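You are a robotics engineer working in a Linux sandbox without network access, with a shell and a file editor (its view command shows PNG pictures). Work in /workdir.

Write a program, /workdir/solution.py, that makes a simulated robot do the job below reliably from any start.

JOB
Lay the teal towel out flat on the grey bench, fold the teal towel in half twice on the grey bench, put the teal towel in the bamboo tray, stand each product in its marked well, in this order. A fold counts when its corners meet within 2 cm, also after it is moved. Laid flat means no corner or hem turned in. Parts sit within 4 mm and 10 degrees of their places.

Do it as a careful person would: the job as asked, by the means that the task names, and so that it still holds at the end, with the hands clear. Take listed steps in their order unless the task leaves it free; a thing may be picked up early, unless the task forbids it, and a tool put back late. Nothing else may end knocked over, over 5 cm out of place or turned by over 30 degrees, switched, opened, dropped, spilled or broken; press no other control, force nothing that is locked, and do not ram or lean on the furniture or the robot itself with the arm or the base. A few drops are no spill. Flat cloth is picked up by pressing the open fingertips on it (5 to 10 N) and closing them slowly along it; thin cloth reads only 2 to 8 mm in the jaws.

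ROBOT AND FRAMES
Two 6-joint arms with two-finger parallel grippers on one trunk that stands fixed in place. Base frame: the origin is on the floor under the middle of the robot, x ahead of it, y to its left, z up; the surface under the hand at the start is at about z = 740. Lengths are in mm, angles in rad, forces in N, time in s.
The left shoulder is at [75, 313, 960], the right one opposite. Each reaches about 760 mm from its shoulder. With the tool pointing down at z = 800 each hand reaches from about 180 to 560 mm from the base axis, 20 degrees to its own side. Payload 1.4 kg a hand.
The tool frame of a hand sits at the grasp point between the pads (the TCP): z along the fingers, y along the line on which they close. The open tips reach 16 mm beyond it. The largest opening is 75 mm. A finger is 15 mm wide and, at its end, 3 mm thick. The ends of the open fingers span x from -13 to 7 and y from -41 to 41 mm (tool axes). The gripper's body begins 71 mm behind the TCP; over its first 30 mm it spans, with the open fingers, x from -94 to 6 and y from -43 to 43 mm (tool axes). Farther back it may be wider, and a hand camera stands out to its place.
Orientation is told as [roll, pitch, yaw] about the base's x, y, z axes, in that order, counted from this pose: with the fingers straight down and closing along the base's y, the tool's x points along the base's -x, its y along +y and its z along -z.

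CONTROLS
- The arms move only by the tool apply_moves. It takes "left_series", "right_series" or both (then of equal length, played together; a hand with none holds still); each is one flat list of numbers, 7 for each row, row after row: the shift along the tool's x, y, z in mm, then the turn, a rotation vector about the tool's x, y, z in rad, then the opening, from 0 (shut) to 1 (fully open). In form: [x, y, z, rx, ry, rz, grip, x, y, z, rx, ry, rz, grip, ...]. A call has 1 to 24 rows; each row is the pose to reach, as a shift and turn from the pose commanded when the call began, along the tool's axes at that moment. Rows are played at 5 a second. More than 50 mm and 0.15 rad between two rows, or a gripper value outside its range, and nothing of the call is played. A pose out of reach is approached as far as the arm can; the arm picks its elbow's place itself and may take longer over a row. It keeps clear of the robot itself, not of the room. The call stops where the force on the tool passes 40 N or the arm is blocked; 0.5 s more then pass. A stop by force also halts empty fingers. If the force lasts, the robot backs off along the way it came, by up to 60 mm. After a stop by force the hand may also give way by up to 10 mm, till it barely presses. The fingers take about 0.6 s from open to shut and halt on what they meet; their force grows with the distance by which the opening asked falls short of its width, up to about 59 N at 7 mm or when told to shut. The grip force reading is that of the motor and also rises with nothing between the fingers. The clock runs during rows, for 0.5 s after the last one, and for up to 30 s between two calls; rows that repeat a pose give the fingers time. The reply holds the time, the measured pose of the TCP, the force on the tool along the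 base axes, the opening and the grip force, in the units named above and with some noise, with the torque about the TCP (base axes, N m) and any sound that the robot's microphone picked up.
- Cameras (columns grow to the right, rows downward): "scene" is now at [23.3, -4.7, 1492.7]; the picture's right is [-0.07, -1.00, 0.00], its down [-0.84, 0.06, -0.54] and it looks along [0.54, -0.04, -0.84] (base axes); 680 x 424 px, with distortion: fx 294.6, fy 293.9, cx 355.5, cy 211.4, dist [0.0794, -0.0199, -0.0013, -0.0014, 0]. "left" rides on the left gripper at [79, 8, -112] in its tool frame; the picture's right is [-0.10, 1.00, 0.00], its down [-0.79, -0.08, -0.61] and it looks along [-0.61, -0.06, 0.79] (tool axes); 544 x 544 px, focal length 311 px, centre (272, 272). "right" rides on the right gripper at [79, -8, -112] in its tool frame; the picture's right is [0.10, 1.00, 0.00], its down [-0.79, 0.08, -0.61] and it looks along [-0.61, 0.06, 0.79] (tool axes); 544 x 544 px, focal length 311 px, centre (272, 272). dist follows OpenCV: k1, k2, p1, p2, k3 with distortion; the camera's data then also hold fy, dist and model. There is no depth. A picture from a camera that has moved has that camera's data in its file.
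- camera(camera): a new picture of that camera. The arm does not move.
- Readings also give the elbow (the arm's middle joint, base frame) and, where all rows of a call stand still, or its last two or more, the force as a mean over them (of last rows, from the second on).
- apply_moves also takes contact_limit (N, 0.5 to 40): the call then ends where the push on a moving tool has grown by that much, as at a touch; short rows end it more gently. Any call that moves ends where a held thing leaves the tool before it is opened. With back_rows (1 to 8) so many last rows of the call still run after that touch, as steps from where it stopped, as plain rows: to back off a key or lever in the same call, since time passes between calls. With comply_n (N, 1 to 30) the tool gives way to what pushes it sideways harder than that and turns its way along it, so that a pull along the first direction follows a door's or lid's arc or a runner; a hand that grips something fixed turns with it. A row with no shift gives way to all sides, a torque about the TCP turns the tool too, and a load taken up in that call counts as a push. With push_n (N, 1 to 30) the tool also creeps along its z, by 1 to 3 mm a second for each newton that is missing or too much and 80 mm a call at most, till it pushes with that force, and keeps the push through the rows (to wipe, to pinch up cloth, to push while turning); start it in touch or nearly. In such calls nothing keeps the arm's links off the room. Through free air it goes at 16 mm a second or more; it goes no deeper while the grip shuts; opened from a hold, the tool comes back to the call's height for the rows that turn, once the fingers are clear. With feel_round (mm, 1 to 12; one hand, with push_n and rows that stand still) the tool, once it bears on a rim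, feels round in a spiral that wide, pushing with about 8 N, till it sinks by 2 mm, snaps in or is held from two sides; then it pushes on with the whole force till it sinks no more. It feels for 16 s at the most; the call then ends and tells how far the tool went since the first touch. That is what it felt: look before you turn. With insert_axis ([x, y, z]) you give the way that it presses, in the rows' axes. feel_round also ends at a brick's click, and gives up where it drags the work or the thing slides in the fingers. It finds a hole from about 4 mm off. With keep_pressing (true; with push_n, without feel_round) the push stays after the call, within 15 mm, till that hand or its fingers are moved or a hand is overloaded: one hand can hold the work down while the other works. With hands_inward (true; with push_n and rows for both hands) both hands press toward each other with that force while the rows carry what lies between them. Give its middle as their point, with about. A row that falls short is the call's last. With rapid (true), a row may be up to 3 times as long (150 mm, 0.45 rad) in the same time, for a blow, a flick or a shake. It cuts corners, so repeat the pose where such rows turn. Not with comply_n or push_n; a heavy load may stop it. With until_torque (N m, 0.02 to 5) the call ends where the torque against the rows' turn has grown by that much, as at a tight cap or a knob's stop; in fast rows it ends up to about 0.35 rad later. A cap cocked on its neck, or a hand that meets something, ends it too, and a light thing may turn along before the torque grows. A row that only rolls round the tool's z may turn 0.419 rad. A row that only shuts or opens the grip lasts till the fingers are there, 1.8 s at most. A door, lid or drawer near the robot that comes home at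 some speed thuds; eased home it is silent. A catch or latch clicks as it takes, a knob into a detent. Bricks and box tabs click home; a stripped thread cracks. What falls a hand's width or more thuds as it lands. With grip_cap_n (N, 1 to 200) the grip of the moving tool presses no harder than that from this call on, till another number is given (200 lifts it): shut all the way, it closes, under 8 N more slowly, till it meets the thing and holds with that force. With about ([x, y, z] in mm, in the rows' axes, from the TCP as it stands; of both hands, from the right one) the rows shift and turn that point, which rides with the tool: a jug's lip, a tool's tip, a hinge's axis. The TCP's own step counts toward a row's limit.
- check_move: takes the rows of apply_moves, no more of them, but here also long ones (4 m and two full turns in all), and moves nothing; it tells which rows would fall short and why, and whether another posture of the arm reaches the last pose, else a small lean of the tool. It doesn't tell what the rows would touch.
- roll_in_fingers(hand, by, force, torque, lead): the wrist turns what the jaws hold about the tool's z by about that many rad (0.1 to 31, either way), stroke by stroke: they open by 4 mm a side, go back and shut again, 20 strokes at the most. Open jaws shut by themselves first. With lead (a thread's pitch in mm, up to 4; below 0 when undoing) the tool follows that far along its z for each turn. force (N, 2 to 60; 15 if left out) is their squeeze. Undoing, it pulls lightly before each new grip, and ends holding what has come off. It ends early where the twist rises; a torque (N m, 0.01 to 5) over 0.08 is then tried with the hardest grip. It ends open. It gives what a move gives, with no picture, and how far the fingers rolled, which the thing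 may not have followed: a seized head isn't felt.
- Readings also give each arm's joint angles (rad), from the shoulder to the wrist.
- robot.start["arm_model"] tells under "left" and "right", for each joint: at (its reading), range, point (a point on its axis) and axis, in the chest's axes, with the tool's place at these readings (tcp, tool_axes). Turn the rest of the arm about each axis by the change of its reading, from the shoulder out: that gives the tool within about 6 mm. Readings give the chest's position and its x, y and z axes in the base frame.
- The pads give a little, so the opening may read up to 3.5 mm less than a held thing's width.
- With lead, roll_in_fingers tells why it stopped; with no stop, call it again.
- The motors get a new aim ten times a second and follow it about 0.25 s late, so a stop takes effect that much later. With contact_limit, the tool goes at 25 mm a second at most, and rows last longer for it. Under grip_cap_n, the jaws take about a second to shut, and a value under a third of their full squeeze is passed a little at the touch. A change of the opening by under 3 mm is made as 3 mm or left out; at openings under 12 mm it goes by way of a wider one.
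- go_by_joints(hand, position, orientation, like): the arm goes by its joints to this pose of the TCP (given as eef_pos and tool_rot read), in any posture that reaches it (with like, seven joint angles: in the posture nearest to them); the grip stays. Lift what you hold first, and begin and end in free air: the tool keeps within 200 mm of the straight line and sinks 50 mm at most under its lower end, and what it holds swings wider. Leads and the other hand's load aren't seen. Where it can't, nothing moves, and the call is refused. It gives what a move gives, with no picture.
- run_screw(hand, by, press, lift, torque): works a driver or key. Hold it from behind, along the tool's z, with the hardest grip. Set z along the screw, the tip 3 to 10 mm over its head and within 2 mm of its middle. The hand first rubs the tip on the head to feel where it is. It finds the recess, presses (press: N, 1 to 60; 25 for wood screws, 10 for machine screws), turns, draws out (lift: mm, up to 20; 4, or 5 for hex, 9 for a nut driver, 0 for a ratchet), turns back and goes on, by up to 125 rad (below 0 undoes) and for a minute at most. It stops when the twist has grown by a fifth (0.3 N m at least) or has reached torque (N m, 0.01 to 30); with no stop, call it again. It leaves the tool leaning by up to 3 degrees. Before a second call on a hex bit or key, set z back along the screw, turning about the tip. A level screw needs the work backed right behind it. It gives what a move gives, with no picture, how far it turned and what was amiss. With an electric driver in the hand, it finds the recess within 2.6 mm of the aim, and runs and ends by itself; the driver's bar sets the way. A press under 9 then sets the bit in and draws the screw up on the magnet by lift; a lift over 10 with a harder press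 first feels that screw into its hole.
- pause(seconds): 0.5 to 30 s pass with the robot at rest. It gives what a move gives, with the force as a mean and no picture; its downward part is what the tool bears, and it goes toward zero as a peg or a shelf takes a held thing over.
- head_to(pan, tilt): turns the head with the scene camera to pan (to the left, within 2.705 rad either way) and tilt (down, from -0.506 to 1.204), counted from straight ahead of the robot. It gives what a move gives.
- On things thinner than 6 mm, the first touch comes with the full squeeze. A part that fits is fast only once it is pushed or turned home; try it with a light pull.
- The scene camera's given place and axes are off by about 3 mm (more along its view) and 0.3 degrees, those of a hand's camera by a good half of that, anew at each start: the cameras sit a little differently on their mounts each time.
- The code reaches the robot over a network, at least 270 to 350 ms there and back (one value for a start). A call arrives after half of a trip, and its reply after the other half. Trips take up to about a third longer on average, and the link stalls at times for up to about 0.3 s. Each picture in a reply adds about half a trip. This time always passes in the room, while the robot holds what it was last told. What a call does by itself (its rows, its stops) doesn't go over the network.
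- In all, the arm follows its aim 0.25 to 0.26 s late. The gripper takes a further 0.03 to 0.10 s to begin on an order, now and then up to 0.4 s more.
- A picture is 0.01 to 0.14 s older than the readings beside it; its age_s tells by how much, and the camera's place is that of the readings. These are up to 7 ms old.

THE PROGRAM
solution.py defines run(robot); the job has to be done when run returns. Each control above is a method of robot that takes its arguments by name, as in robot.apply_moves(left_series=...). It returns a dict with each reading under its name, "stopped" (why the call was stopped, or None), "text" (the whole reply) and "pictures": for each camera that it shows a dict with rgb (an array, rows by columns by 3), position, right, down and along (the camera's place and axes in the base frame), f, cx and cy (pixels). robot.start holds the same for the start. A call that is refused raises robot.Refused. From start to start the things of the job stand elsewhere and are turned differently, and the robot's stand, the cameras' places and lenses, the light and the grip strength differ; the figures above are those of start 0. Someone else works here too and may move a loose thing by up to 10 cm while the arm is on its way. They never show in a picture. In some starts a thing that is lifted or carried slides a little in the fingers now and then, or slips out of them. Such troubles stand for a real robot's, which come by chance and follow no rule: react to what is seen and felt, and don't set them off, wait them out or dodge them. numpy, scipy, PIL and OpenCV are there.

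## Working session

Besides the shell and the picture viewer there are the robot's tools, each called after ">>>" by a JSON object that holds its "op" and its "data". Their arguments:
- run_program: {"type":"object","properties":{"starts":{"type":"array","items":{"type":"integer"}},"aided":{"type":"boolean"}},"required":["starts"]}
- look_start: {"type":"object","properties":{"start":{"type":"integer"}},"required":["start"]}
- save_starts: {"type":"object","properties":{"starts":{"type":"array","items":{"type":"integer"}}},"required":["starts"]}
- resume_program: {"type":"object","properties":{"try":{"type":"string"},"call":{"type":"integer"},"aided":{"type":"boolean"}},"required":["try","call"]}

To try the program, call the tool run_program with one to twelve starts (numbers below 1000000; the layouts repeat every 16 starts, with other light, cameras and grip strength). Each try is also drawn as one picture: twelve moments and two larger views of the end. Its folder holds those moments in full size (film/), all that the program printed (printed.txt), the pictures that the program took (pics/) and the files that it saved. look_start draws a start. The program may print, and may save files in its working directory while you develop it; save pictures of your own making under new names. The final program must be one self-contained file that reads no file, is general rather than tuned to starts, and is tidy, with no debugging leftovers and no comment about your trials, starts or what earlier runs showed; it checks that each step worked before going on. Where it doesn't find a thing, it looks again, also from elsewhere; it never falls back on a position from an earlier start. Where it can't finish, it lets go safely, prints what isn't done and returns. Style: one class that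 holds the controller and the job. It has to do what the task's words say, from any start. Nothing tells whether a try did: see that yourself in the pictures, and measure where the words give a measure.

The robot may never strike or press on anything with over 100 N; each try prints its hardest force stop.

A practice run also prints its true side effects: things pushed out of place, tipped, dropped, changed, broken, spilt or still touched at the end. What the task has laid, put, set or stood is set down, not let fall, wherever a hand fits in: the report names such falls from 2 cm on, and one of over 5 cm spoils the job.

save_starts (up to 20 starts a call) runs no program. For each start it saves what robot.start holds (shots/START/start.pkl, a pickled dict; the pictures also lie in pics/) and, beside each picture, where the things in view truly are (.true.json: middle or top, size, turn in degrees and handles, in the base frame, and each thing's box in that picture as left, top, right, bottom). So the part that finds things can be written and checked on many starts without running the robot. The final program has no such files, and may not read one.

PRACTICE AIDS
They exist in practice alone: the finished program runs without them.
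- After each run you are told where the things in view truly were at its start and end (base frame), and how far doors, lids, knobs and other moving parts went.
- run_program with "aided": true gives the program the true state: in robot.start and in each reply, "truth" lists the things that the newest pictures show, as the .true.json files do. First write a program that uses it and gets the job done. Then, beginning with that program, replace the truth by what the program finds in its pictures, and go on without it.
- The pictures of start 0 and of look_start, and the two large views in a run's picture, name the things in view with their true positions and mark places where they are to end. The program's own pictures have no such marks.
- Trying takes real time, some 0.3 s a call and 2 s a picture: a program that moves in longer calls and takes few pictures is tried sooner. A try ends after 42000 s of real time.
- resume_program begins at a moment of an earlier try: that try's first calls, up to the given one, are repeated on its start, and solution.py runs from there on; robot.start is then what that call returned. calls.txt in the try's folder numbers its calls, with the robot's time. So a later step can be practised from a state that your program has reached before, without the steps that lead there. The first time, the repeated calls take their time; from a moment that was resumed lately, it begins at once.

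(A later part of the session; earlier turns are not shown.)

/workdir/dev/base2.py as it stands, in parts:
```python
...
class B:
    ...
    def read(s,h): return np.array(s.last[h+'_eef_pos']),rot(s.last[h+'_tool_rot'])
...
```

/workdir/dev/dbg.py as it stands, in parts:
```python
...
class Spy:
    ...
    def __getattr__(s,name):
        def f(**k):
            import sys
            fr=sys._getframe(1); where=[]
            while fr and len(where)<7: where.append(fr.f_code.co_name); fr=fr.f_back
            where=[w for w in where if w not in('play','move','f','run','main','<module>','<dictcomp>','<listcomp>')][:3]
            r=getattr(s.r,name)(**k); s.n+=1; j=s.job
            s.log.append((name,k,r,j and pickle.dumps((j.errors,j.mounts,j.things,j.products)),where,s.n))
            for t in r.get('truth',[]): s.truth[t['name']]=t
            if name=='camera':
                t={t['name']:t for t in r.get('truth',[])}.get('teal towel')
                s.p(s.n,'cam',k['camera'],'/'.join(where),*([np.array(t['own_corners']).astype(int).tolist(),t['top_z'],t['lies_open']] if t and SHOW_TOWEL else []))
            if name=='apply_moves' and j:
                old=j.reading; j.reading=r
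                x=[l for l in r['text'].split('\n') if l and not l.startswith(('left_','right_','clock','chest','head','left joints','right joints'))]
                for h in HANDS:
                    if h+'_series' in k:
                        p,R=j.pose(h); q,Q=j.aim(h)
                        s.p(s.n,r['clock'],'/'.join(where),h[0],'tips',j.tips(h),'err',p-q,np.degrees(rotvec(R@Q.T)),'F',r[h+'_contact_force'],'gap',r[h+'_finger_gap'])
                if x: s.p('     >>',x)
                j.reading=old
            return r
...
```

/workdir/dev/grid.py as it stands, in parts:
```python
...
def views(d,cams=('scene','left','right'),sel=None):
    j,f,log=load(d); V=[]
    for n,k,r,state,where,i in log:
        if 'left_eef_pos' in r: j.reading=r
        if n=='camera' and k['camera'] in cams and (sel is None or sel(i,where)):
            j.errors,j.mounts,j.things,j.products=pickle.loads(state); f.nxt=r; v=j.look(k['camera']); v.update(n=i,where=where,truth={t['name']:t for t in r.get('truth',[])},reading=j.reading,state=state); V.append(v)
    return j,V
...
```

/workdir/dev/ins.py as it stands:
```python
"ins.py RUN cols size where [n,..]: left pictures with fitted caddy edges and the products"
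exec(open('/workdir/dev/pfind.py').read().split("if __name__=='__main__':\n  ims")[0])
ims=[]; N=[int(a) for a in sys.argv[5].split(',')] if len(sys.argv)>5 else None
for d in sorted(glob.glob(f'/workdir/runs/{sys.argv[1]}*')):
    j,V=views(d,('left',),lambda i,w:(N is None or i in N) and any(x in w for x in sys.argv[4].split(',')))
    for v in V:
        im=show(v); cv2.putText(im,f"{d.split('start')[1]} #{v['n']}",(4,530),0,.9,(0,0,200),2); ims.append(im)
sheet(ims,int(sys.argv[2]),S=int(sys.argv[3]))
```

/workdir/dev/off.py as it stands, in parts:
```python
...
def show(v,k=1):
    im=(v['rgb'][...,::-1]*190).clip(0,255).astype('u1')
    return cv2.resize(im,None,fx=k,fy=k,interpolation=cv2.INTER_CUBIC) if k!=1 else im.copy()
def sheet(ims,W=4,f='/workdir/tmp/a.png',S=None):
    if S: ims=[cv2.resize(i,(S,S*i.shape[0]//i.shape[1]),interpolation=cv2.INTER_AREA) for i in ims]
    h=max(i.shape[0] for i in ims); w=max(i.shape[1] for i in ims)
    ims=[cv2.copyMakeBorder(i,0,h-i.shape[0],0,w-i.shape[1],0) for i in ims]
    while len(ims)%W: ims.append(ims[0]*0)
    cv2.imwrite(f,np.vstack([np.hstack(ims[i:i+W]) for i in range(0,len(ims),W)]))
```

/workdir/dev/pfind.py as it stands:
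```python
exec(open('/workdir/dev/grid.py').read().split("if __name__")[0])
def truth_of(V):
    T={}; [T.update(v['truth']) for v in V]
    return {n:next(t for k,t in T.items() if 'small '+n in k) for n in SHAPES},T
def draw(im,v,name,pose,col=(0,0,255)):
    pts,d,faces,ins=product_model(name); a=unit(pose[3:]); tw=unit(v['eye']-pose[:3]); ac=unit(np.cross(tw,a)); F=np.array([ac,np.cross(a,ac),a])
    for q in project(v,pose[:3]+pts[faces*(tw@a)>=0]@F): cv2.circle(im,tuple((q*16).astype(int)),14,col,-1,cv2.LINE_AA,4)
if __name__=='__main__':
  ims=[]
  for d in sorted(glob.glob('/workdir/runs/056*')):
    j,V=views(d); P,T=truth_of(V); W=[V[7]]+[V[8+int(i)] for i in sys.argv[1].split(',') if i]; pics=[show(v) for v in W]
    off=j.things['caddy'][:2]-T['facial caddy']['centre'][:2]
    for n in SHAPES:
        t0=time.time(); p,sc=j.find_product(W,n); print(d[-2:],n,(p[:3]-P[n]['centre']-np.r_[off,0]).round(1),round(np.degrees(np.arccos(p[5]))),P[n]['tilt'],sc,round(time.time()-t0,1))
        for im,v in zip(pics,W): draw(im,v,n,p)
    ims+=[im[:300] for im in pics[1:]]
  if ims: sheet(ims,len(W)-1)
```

View /workdir/tmp/a.png

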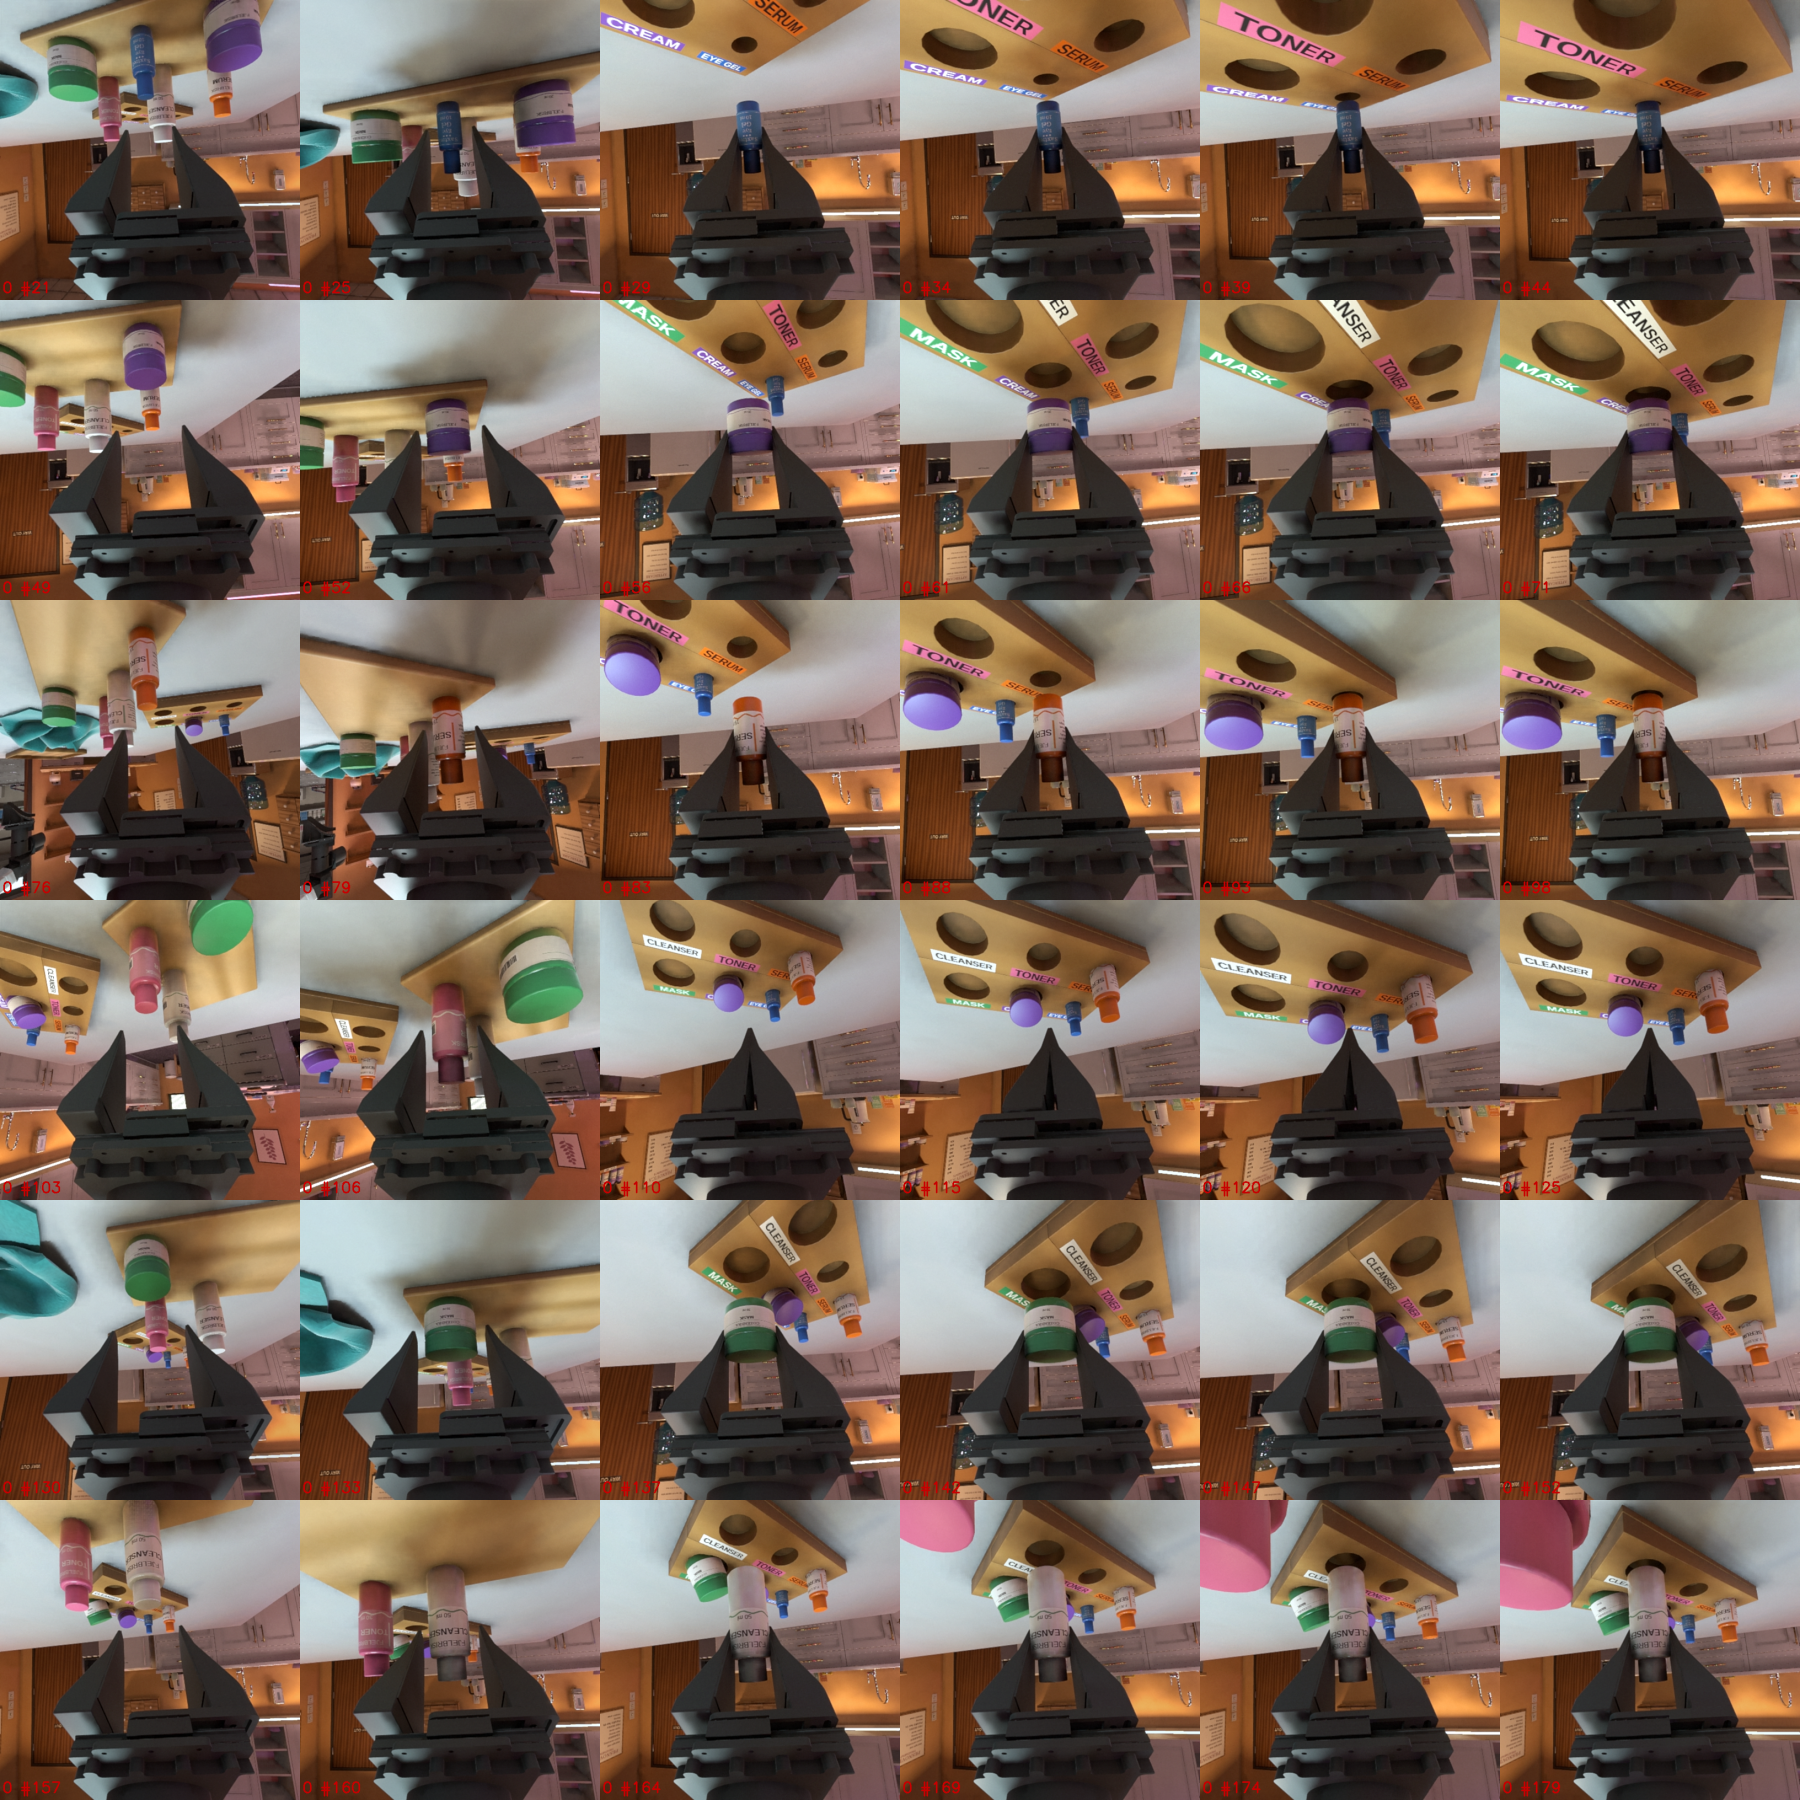

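```bash
cd /workdir; sed -n '/PLAN toner/,/NOTE/p' runs/057_start0/out.txt | cut -c1-200 | grep -v NOTE; for s in 0 1 2 3; do echo == $s; grep -h -E "^(PLAN|HOVER)|>>|(shift/pick|carry/travel/insert)" runs/057_start$s/out.txt | sed -E 's/l tips.*gap/gap/' | cut -c1-230 | tr '\n' ';' ; echo; done
```

```text
PLAN toner 12.943945108223916 80 35
102 193.3 carry/travel/pick l tips [479.7 205.  847.7] err [-0.6  0.1  3.4] [-0.2 -0.2 -0.2] F [-0.2, -0.4, 0.5] gap 45.8
103 cam left look/pick/_run_code
HOVER toner [1.3 3.  0. ] [0.36]
104 196.4 pick/_run_code l tips [482.  206.9 789.8] err [-0.  -0.8  3.8] [-0.2 -0.1  0. ] F [0.8, 0.5, 0.1] gap 45.8
105 197.6 shift/steer/pick l tips [481.8 207.1 783.9] err [ 0.3 -1.5  3.4] [-0.2 -0.   0.1] F [-1.3, 0.0, 1.5] gap 45.8
106 cam left look/pick/_run_code
107 200.8 pick/_run_code/_run_module_as_main l tips [481.7 207.5 782.5] err [ 0.1 -1.1  1.9] [-0.2  0.  -0.2] F [1.1, -0.8, 0.7] gap 26.9
108 204.2 shift/pick l tips [480.  208.5 837.6] err [-1.4 -0.2 -3. ] [0.  0.5 0.1] F [-0.5, 0.8, -0.8] gap 0.0
     >> ['stopped in row 6 (left hand): the held thing left the tool; the commanded pose is now the measured one']
109 209.3 carry/travel/insert l tips [643.3 231.8 847.5] err [ 0.8 -1.   5.6] [0.1 0.1 0.2] F [0.1, -0.3, 1.1] gap 0.0
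110 cam left look/insert/_run_code
== 0
PLAN eye gel 4.040916167520661 0 50;HOVER eye gel [-0.4 -0.7  0. ] [0.57];27 69.9 shift/pick gap 17.8;28 74.7 carry/travel/insert gap 17.8;PLAN cream 12.985952459156527 0 45;HOVER cream [-1.  -0.3  0. ] [0.53];54 114.7 shift/pick gap 35.0;55 119.4 carry/travel/insert gap 35.0;PLAN serum 12.659721766602997 -60 45;HOVER serum [ 2.4 -3.2  0. ] [0.29];81 159.5 shift/pick gap 22.8;82 163.4 carry/travel/insert gap 22.8;PLAN toner 12.943945108223916 80 35;HOVER toner [1.3 3.  0. ] [0.36];108 204.2 shift/pick gap 0.0;     >> ['stopped in row 6 (left hand): the held thing left the tool; the commanded pose is now the measured one'];109 209.3 carry/travel/insert gap 0.0;PLAN mask 13.499095771719386 20 35;HOVER mask [0.4 0.9 0. ] [0.41];135 248.3 shift/pick gap 40.9;136 252.2 carry/travel/insert gap 40.9;PLAN cleanser 12.791213867995815 0 45;HOVER cleanser [3.  0.9 0. ] [0.38];162 290.9 shift/pick gap 30.1;163 294.4 carry/travel/insert gap 30.1;
== 1
PLAN mask 12.988799391045974 20 45;HOVER mask [0.2 0.1 0. ] [0.39];27 68.2 shift/pick gap 41.1;28 72.8 carry/travel/insert gap 41.1;PLAN cream 12.742181824202932 0 45;HOVER cream [-1.9  0.5  0. ] [0.57];54 110.5 shift/pick gap 34.8;55 115.3 carry/travel/insert gap 34.8;PLAN cleanser 13.737193005771404 0 30;HOVER cleanser [-0.5 -1.3  0. ] [0.36];80 151.5 shift/pick gap 30.0;81 155.0 carry/travel/insert gap 30.0;PLAN eye gel 13.73148017240405 0 30;HOVER eye gel [-0.2 -0.6  0. ] [0.64];108 193.2 shift/pick gap 17.8;109 197.8 carry/travel/insert gap 17.8;PLAN serum 14.215187588501932 0 20;HOVER serum [-0.3  0.8  0. ] [0.33];134 234.2 shift/pick gap 22.9;135 238.0 carry/travel/insert gap 22.9;PLAN toner 12.923807552615257 20 35;HOVER toner [-0.4  0.1  0. ] [0.3];160 272.2 shift/pick gap 27.0;161 276.3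 carry/travel/insert gap 27.0;
== 2
PLAN eye gel 12.981495853316018 0 45;HOVER eye gel [ 3.9 -1.4  0. ] [0.64];26 67.4 shift/pick gap 17.9;27 72.0 carry/travel/insert gap 17.9;PLAN cream 12.995013411573327 0 45;HOVER cream [1.3 1.  0. ] [0.56];52 109.1 shift/pick gap 34.9;53 113.8 carry/travel/insert gap 34.9;PLAN mask 6.856291084394745 20 50;HOVER mask [ 2.2 -1.8  0. ] [0.36];79 152.1 shift/pick gap 41.0;80 156.8 carry/travel/insert gap 41.0;PLAN serum 13.021985498030805 -100 30;HOVER serum [-2.2  2.   0. ] [0.18];106 197.4 shift/pick gap 23.0;107 202.1 carry/travel/insert gap 23.0;PLAN toner 13.17390847250297 80 30;HOVER toner [-0.   0.2  0. ] [0.35];131 238.5 shift/pick gap 26.9;132 242.2 carry/travel/insert gap 26.9;PLAN cleanser 12.694743971280868 0 50;HOVER cleanser [ 4.  -0.6  0. ] [0.38];158 279.2 shift/pick gap 30.1;159 282.7 carry/travel/insert gap 30.1;
== 3
PLAN mask 13.238102389107548 20 40;HOVER mask [-5.8 -5.   0. ] [0.48];26 66.3 shift/pick gap 40.8;27 71.0 carry/travel/insert gap 40.8;PLAN cleanser 12.721795745895742 0 50;HOVER cleanser [ 7.9 -2.   0. ] [0.26];54 109.5 shift/pick gap 28.9;55 113.8 carry/travel/insert gap 28.9;PLAN cream 13.154961534430031 0 40;HOVER cream [6.  1.7 0. ] [0.34];82 153.9 shift/pick gap 34.7;83 158.6 carry/travel/insert gap 34.7;     >> ['stops so far: 1, the hardest at 40 N', 'stopped in row 6 (left hand): the force on the tool passed its limit at 40 N (the readings are from after the stop); the commanded pose is now the measured one'];     >> ['stops so far: 1, the hardest at 40 N'];     >> ['stops so far: 1, the hardest at 40 N'];PLAN serum 13.186546067818377 0 40;     >> ['stops so far: 1, the hardest at 40 N'];HOVER serum [-1.7  1.   0. ] [0.37];     >> ['stops so far: 1, the hardest at 40 N'];     >> ['stops so far: 1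, the hardest at 40 N'];     >> ['stops so far: 1, the hardest at 40 N'];     >> ['stops so far: 1, the hardest at 40 N'];110 197.6 shift/pick gap 22.8;     >> ['stops so far: 1, the hardest at 40 N'];111 202.2 carry/travel/insert gap 22.8;     >> ['stops so far: 1, the hardest at 40 N'];     >> ['stops so far: 1, the hardest at 40 N'];     >> ['stops so far: 1, the hardest at 40 N'];     >> ['stops so far: 1, the hardest at 40 N'];     >> ['stops so far: 1, the hardest at 40 N'];     >> ['left hand out of reach, approached as far as the arm can: row 1 (row 1: the arm is stretched; short by 4.0 mm and 0.0 rad)', 'stops so far: 1, the hardest at 40 N'];     >> ['stops so far: 1, the hardest at 40 N'];     >> ['left hand out of reach, approached as far as the arm can: row 1 (row 1: the arm is stretched; short by 8.0 mm and 0.0 rad)', 'stops so far: 1, the hardest at 40 N'];     >> ['stops so far: 1, the hardest at 40 N'];     >> ['stops so far: 1, the hardest at 40 N'];     >> ['left hand out of reach, approached as far as the arm can: row 3 (row 3: the arm is stretched; short by 7.0 mm and 0.0 rad)', 'stops so far: 1, the hardest at 40 N'];PLAN toner -4.034471177382632 20 45;     >> ['stops so far: 1, the hardest at 40 N'];HOVER toner [2.5 0.7 0. ] [0.29];     >> ['stops so far: 1, the hardest at 40 N'];     >> ['stops so far: 1, the hardest at 40 N'];     >> ['stops so far: 1, the hardest at 40 N'];     >> ['stops so far: 1, the hardest at 40 N'];133 233.0 shift/pick gap 26.5;     >> ['stops so far: 1, the hardest at 40 N'];134 236.4 carry/travel/insert gap 26.5;     >> ['stops so far: 1, the hardest at 40 N'];     >> ['stops so far: 1, the hardest at 40 N'];     >> ['stops so far: 1, the hardest at 40 N'];     >> ['stops so far: 1, the hardest at 40 N'];     >> ['stops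 so far: 1, the hardest at 40 N'];     >> ['stops so far: 1, the hardest at 40 N'];     >> ['stops so far: 1, the hardest at 40 N'];     >> ['stops so far: 1, the hardest at 40 N'];     >> ['stops so far: 1, the hardest at 40 N'];     >> ['stops so far: 1, the hardest at 40 N'];     >> ['stops so far: 1, the hardest at 40 N'];     >> ['stops so far: 1, the hardest at 40 N'];     >> ['stops so far: 1, the hardest at 40 N'];     >> ['stops so far: 1, the hardest at 40 N'];     >> ['stops so far: 1, the hardest at 40 N'];     >> ['stops so far: 1, the hardest at 40 N'];PLAN eye gel 10.197451143868765 0 50;     >> ['stops so far: 1, the hardest at 40 N'];HOVER eye gel [10.4 -1.2  0. ] [0.5];     >> ['stops so far: 1, the hardest at 40 N'];     >> ['stops so far: 1, the hardest at 40 N'];     >> ['stops so far: 1, the hardest at 40 N'];160 274.1 shift/pick gap 16.7;     >> ['stops so far: 1, the hardest at 40 N'];161 278.7 carry/travel/insert gap 16.7;     >> ['stops so far: 1, the hardest at 40 N'];     >> ['stops so far: 1, the hardest at 40 N'];     >> ['stops so far: 1, the hardest at 40 N'];     >> ['stops so far: 1, the hardest at 40 N'];     >> ['stops so far: 1, the hardest at 40 N'];     >> ['stops so far: 1, the hardest at 40 N'];     >> ['stops so far: 1, the hardest at 40 N'];     >> ['stops so far: 1, the hardest at 40 N'];     >> ['stops so far: 1, the hardest at 40 N'];     >> ['stops so far: 1, the hardest at 40 N'];     >> ['stops so far: 1, the hardest at 40 N'];     >> ['stops so far: 1, the hardest at 40 N'];     >> ['stops so far: 1, the hardest at 40 N'];     >> ['stops so far: 1, the hardest at 40 N'];     >> ['stops so far: 1, the hardest at 40 N'];     >> ['stops so far: 1, the hardest at 40 N'];     >> ['stops so far: 1, the hardest at 40 N'];
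```

```bash
cd /workdir; sed -i "s/'left joints','right joints'/'left joints','right joints','stops so far'/" dev/dbg.py; (sed -n '/PLAN serum/,/PLAN toner/p' runs/057_start2/out.txt; sed -n '/PLAN clea/,$p' runs/057_start2/out.txt) | grep -E "NOTE|set_op|shift/ins" | cut -c1-190; grep -E "^(cal|FOUND)" runs/057_start3/out.txt; grep NOTE runs/057_start3/out.txt | head -15 | cut -c1-200; python3 dev/ins.py 057_start2 6 280 pick,insert $(seq -s, 99 190)
```

```text
NOTE serum foot [-10.6   9.9  59.8] mid [-6.   8.6 59.5] true [ 2.4  5.3 50. ] ERR [-8.4  3.3  9.5] tilt 8.3 1 held [  0.4  -0.5 -10.8] 0.06 0.96 [ 0.  -0.   1.6] [ 0.1 -0.1 -0. ]
NOTE serum foot [-2.4  1.1 24.2] mid [ 0.9 -1.9 23.9] true [13.4 -4.7 12. ] ERR [-12.5   2.9  11.9] tilt 7.8 1 held [  1.7  -3.4 -14.2] 0.09 0.94 [-0. -0.  1.] [ 0.  -0.1  0. ]
NOTE serum foot [ 7.5 -1.3  7.6] mid [10.4 -2.6  7.4] true [18.4 -5.7  0. ] ERR [-8.1  3.2  7.4] tilt 5.5 2 held [-0.2 -0.8 -8.1] 0.08 0.91 [-0.  -0.   1.4] [ 0.  -0.2 -0. ]
NOTE serum foot [12.6 -8.  11.6] mid [11.7 -8.  11.6] true [12.4 -4.7  0. ] ERR [-0.8 -3.3 11.6] tilt 1.6 8 held [-10.8  -2.4  -6.5] 0.05 0.81 [-0.  -0.   1.5] [ 0.  -0.3 -0. ]
122 220.8 shift/insert l tips [642.1 214.1 776.8] err [30.4 -2.4 48.2] [-1.2 -7.3 -0.2] F [-1.0, 0.1, 9.7] gap 23.0
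NOTE serum foot [12.5 -8.1 10.2] mid [11.8 -8.1 10.2] true [12.4 -4.7  0. ] ERR [-0.7 -3.4 10.2] tilt 1.3 8 held [-10.8  -2.4  -6.5] 0.05 0.81 [-0.  -0.   1.5] [ 0.  -0.3 -0. ]
123 222.0 set_opening/insert/_run_code l tips [633.7 215.  761.9] err [22.4 -1.5 33.6] [-0.9 -5.2 -0.1] F [-0.9, 1.0, 7.8] gap 41.8
124 224.1 shift/insert l tips [609.  216.8 791.3] err [-0.9  0.1 -6.1] [-0.2  0.6 -0.3] F [1.9, -0.5, -0.8] gap 41.8
NOTE cleanser foot [-0.1  4.  47.9] mid [-5.7  1.1 47.4] true [-2.4  1.9 47. ] ERR [-3.2 -0.8  0.4] tilt 8.1 1 held [11.9 -0.3  4.7] 0.14 0.89 [-0.   0.   0.3] [-0.1  0.2  0. ]
NOTE cleanser foot [-1.  -2.9 24.4] mid [-4.5 -4.4 24.3] true [-1.4 -4.1 23. ] ERR [-3.  -0.3  1.3] tilt 4.9 0 held [11.9 -0.2  4.4] 0.13 0.89 [-0. -0.  0.] [-0.2  0.2  0. ]
NOTE cleanser foot [  5.3   3.4 -12.9] mid [  0.7  -0.  -13.2] true [-2.4 -1.1  5. ] ERR [  3.1   1.1 -18.2] tilt 7.5 1 held [21.3  0.4 21.1] 0.28 0.85 [ 0.  -0.  -1.5] [-0. -0.  0.]
NOTE cleanser foot [-7.3 -1.6  3.3] mid [-5.7 -2.4  3.3] true [-6.4 -3.1 21. ] ERR [  0.8   0.7 -17.7] tilt 2.4 1 held [22.7  0.  19.5] 0.4 0.87 [ 0.  -0.  -1.4] [ 0.   0.1 -0. ]
176 303.7 shift/insert l tips [599.6 101.6 818.2] err [-0.6  0.5  0.5] [ 0.1  0.4 -0.3] F [0.3, 0.3, 0.8] gap 30.1
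NOTE cleanser foot [-4.6 -3.6 -6.8] mid [-3.7 -4.1 -6.8] true [-4.4 -5.1 12. ] ERR [  0.8   1.  -18.8] tilt 1.4 0 held [22.7  0.  19.5] 0.4 0.87 [ 0.  -0.  -1.4] [ 0.   0.1 -0. ]
177 305.0 set_opening/insert/_run_code l tips [599.7 101.9 818.5] err [-0.5  0.7  0.7] [ 0.1  0.3 -0.1] F [-0.4, 0.6, 0.7] gap 50.2
178 307.0 shift/insert l tips [598.7 102.2 880.1] err [-1.4  1.  -7.5] [ 0.2  0.7 -0. ] F [-0.5, 1.9, -1.4] gap 50.2
cal [0.96, 0.98, 0.98, 0.95, 0.99, 0.98, 0.94] {'bench': array([596.8, -58.4,   0. ]), 'tray': array([ 431.1, -435.5,   59.4]), 'caddy': array([634.5, 122.9, 230.2])}
FOUND cleanser [476.4 275.4 788.6] [-0.01, -0.04, 1.0] [0.27, 0.32, 0.17, 0.34]
FOUND toner [484.7 204.9 783.6] [-0.01, -0.03, 1.0] [0.17, 0.38, 0.24, 0.46]
FOUND serum [470.  345.4 778.4] [-0.01, 0.0, 1.0] [0.11, 0.07, 0.5, 0.31]
FOUND mask [412.9 198.5 772.2] [-0.06, 0.03, 1.0] [0.57, 0.0, 0.47, 0.31]
FOUND cream [398.4 337.9 764.4] [-0.01, -0.01, 1.0] [0.5, 0.29, 0.41, 0.39]
FOUND eye gel [406. 267. 773.] [0.01, -0.0, 1.0] [0.36, 0.37, 0.47, 0.59]
NOTE mask foot [-1.3  3.2 38.2] mid [ 3.7  4.7 37.5] true [ 4.2 -3.4 46. ] ERR [-0.5  8.1 -8.5] tilt 14.5 1 held [ 9.8  0.  17.3] 0.26 0.21 [-0.   0.   0.4] [-0.1 -0.  -0. ]
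NOTE mask foot [ 4.   5.7 19.2] mid [ 9.2  6.1 18.5] true [ 5.2 -4.4 28. ] ERR [ 4.  10.5 -9.5] tilt 14.3 1 held [ 6.6 -0.1 21.6] 0.21 0.21 [-0.   0.   1.1] [-0.3 -0.1 -0. ]
NOTE mask foot [-4.2 -0.4 10. ] mid [ 0.8 -1.2  9.4] true [  1.2 -10.4  18. ] ERR [-0.4  9.2 -8.6] tilt 13.8 1 held [ 9.9 -1.1 16.6] 0.25 0.15 [-0.  -0.   0.4] [-0.  0. -0.]
NOTE mask foot [-0.8 -1.6  2.4] mid [ 4.2 -1.2  1.8] true [  5.2 -11.4  11. ] ERR [-1.  10.2 -9.2] tilt 13.8 1 held [10.6 -0.9 15.9] 0.22 0.13 [0.  0.  0.8] [-0.  0.  0.]
NOTE mask foot [ 3.  -2.  -9.1] mid [ 7.8 -1.6 -9.6] true [  9.2 -12.4   0. ] ERR [-1.4 10.8 -9.6] tilt 13.1 0 held [10.6 -0.9 15.9] 0.22 0.13 [0.  0.  0.8] [-0.  0.  0.]
NOTE cleanser foot [ 2.7 -5.  33.1] mid [ 2.6 -5.9 33.1] true [-16.5  -1.4  51. ] ERR [ 19.1  -4.5 -17.9] tilt 1.2 2 held [19.3  0.  22.4] 0.3 1.0 [-0.   0.   2.6] [-0.  -0.1 -0. ]
NOTE cleanser foot [16.1 -8.2 38.3] mid [15.5 -7.8 38.3] true [-13.5  -2.4  57. ] ERR [ 29.   -5.4 -18.7] tilt 0.9 1 held [13.5  1.  28.8] 0.37 0.82 [-0.   0.   1.7] [ 0.1 -0.1 -0. ]
NOTE cleanser foot [ 7.6 -2.8  2.6] mid [ 8.2 -3.6  2.5] true [-27.5   4.6  26. ] ERR [ 35.7  -8.2 -23.5] tilt 1.3 2 held [13.6  1.8 29. ] 0.39 0.29 [ 0.   0.  -0.7] [ 0.1  0.1 -0. ]
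NOTE cleanser foot [-15.3   3.3  10.2] mid [-15.2   3.6  10.2] true [-35.5   7.6  29. ] ERR [ 20.3  -4.  -18.8] tilt 0.4 2 held [19.1  0.7 22.8] 0.38 0.79 [ 0.  -0.   3.1] [-0.1 -0.2 -0. ]
NOTE cleanser foot [-13.7   3.    2.1] mid [-14.    3.4   2.1] true [-34.5   7.6  21. ] ERR [ 20.5  -4.2 -18.9] tilt 0.6 1 held [19.1  0.7 22.8] 0.38 0.79 [ 0.  -0.   3.1] [-0.1 -0.2 -0. ]
NOTE cream foot [-17.8  -4.8  50.7] mid [-14.1  -2.5  50.2] true [-10.7   4.6  56. ] ERR [-3.4 -7.2 -5.8] tilt 12.5 1 held [11.9  0.8  9.3] 0.32 0.39 [0.  0.  3.8] [ 0.1 -0.2 -0. ]
NOTE cream foot [-22.4 -21.3  20.4] mid [-18.4 -19.2  19.9] true [ 8.3  6.6 27. ] ERR [-26.7 -25.9  -7.1] tilt 13.0 1 held [17.2  0.1  2. ] 0.39 0.16 [ 0.  -0.   0.9] [ 0. -0. -0.]
NOTE cream foot [ 5.3 -2.8  9.1] mid [ 8.2 -0.4  8.7] true [22.8 18.  19. ] ERR [-14.6 -18.4 -10.3] tilt 10.9 3 held [17.   0.1  2.4] 0.39 0.23 [-0.  -0.   0.3] [0.1 0.1 0. ]
NOTE cream foot [ -7.2 -13.1   5.3] mid [ -5.4 -10.1   5. ] true [16.8 17.  16. ] ERR [-22.2 -27.1 -11. ] tilt 10.0 6 held [17.6 -0.   2. ] 0.38 0.15 [-0.   0.   0.2] [ 0.1 -0.1  0. ]
NOTE cream foot [ -3.4 -15.8  -5. ] mid [ -2.  -12.7  -5.3] true [11.5  6.7  4. ] ERR [-13.5 -19.4  -9.3] tilt 9.9 7 held [17.6 -0.   2. ] 0.38 0.15 [-0.   0.   0.2] [ 0.1 -0.1  0. ]
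```

View /workdir/tmp/a.png

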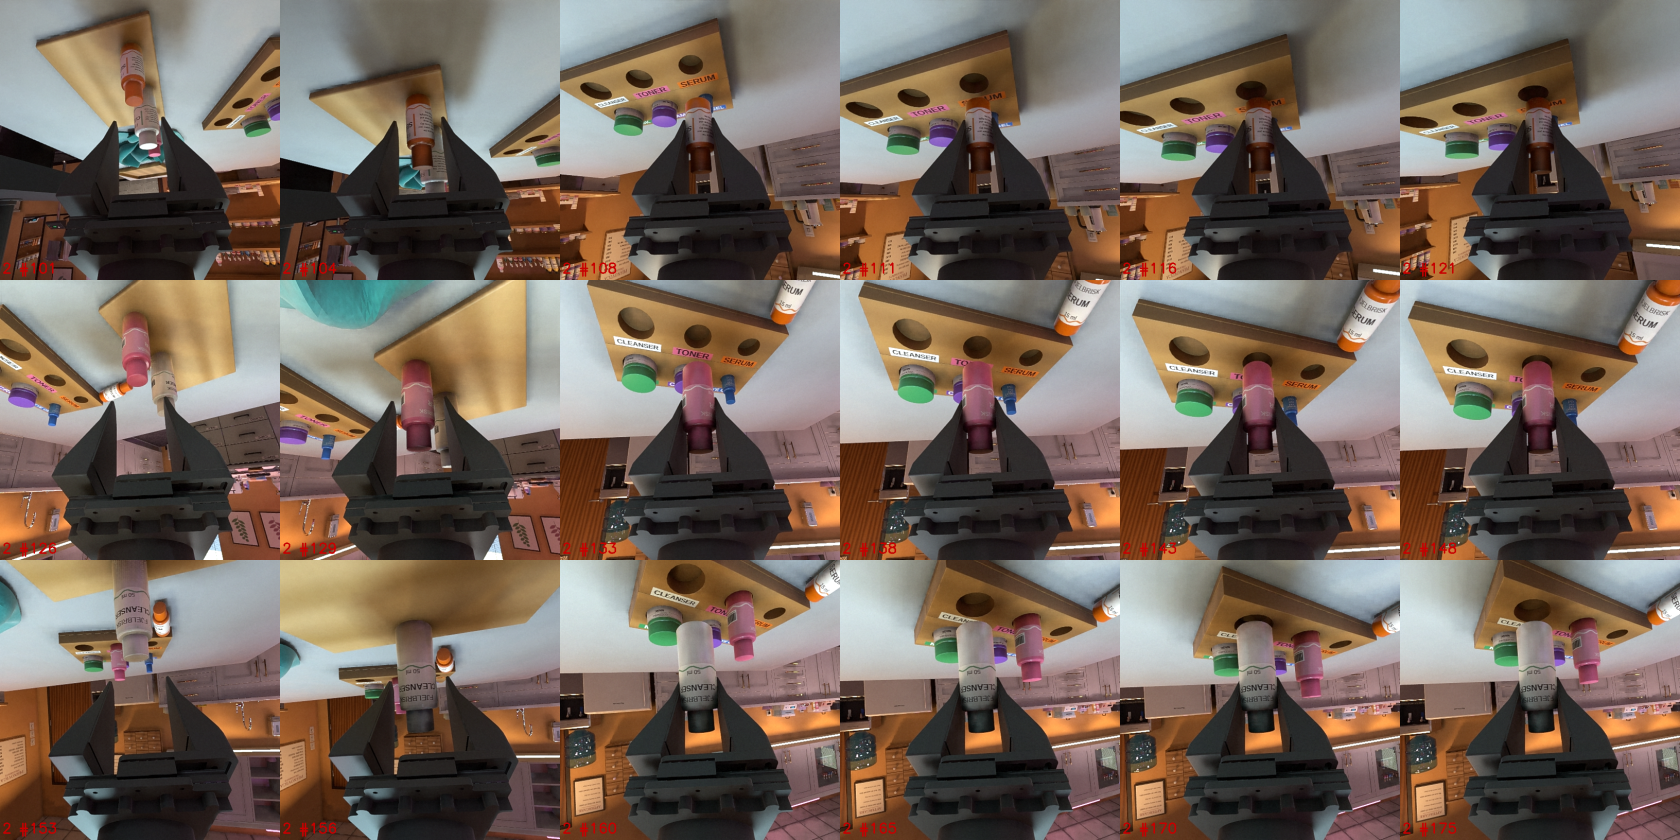

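```bash
cd /workdir; cat > tmp/z.py <<'E'
exec(open('/workdir/dev/pfind.py').read().split("if __name__=='__main__':\n  ims")[0])
ims=[]
for run,N in (('057_start1',None),):
    j,V=views('/workdir/runs/'+run,('left',),lambda i,w:'pick' in w or 'insert' in w)
    for k in (1,3):
        for v in V[k::6]: ims.append(cv2.resize(show(v)[110:350,200:350],None,fx=2,fy=2,interpolation=cv2.INTER_CUBIC))
sheet(ims,6)
E
python3 tmp/z.py
```

```text
(no output)
```

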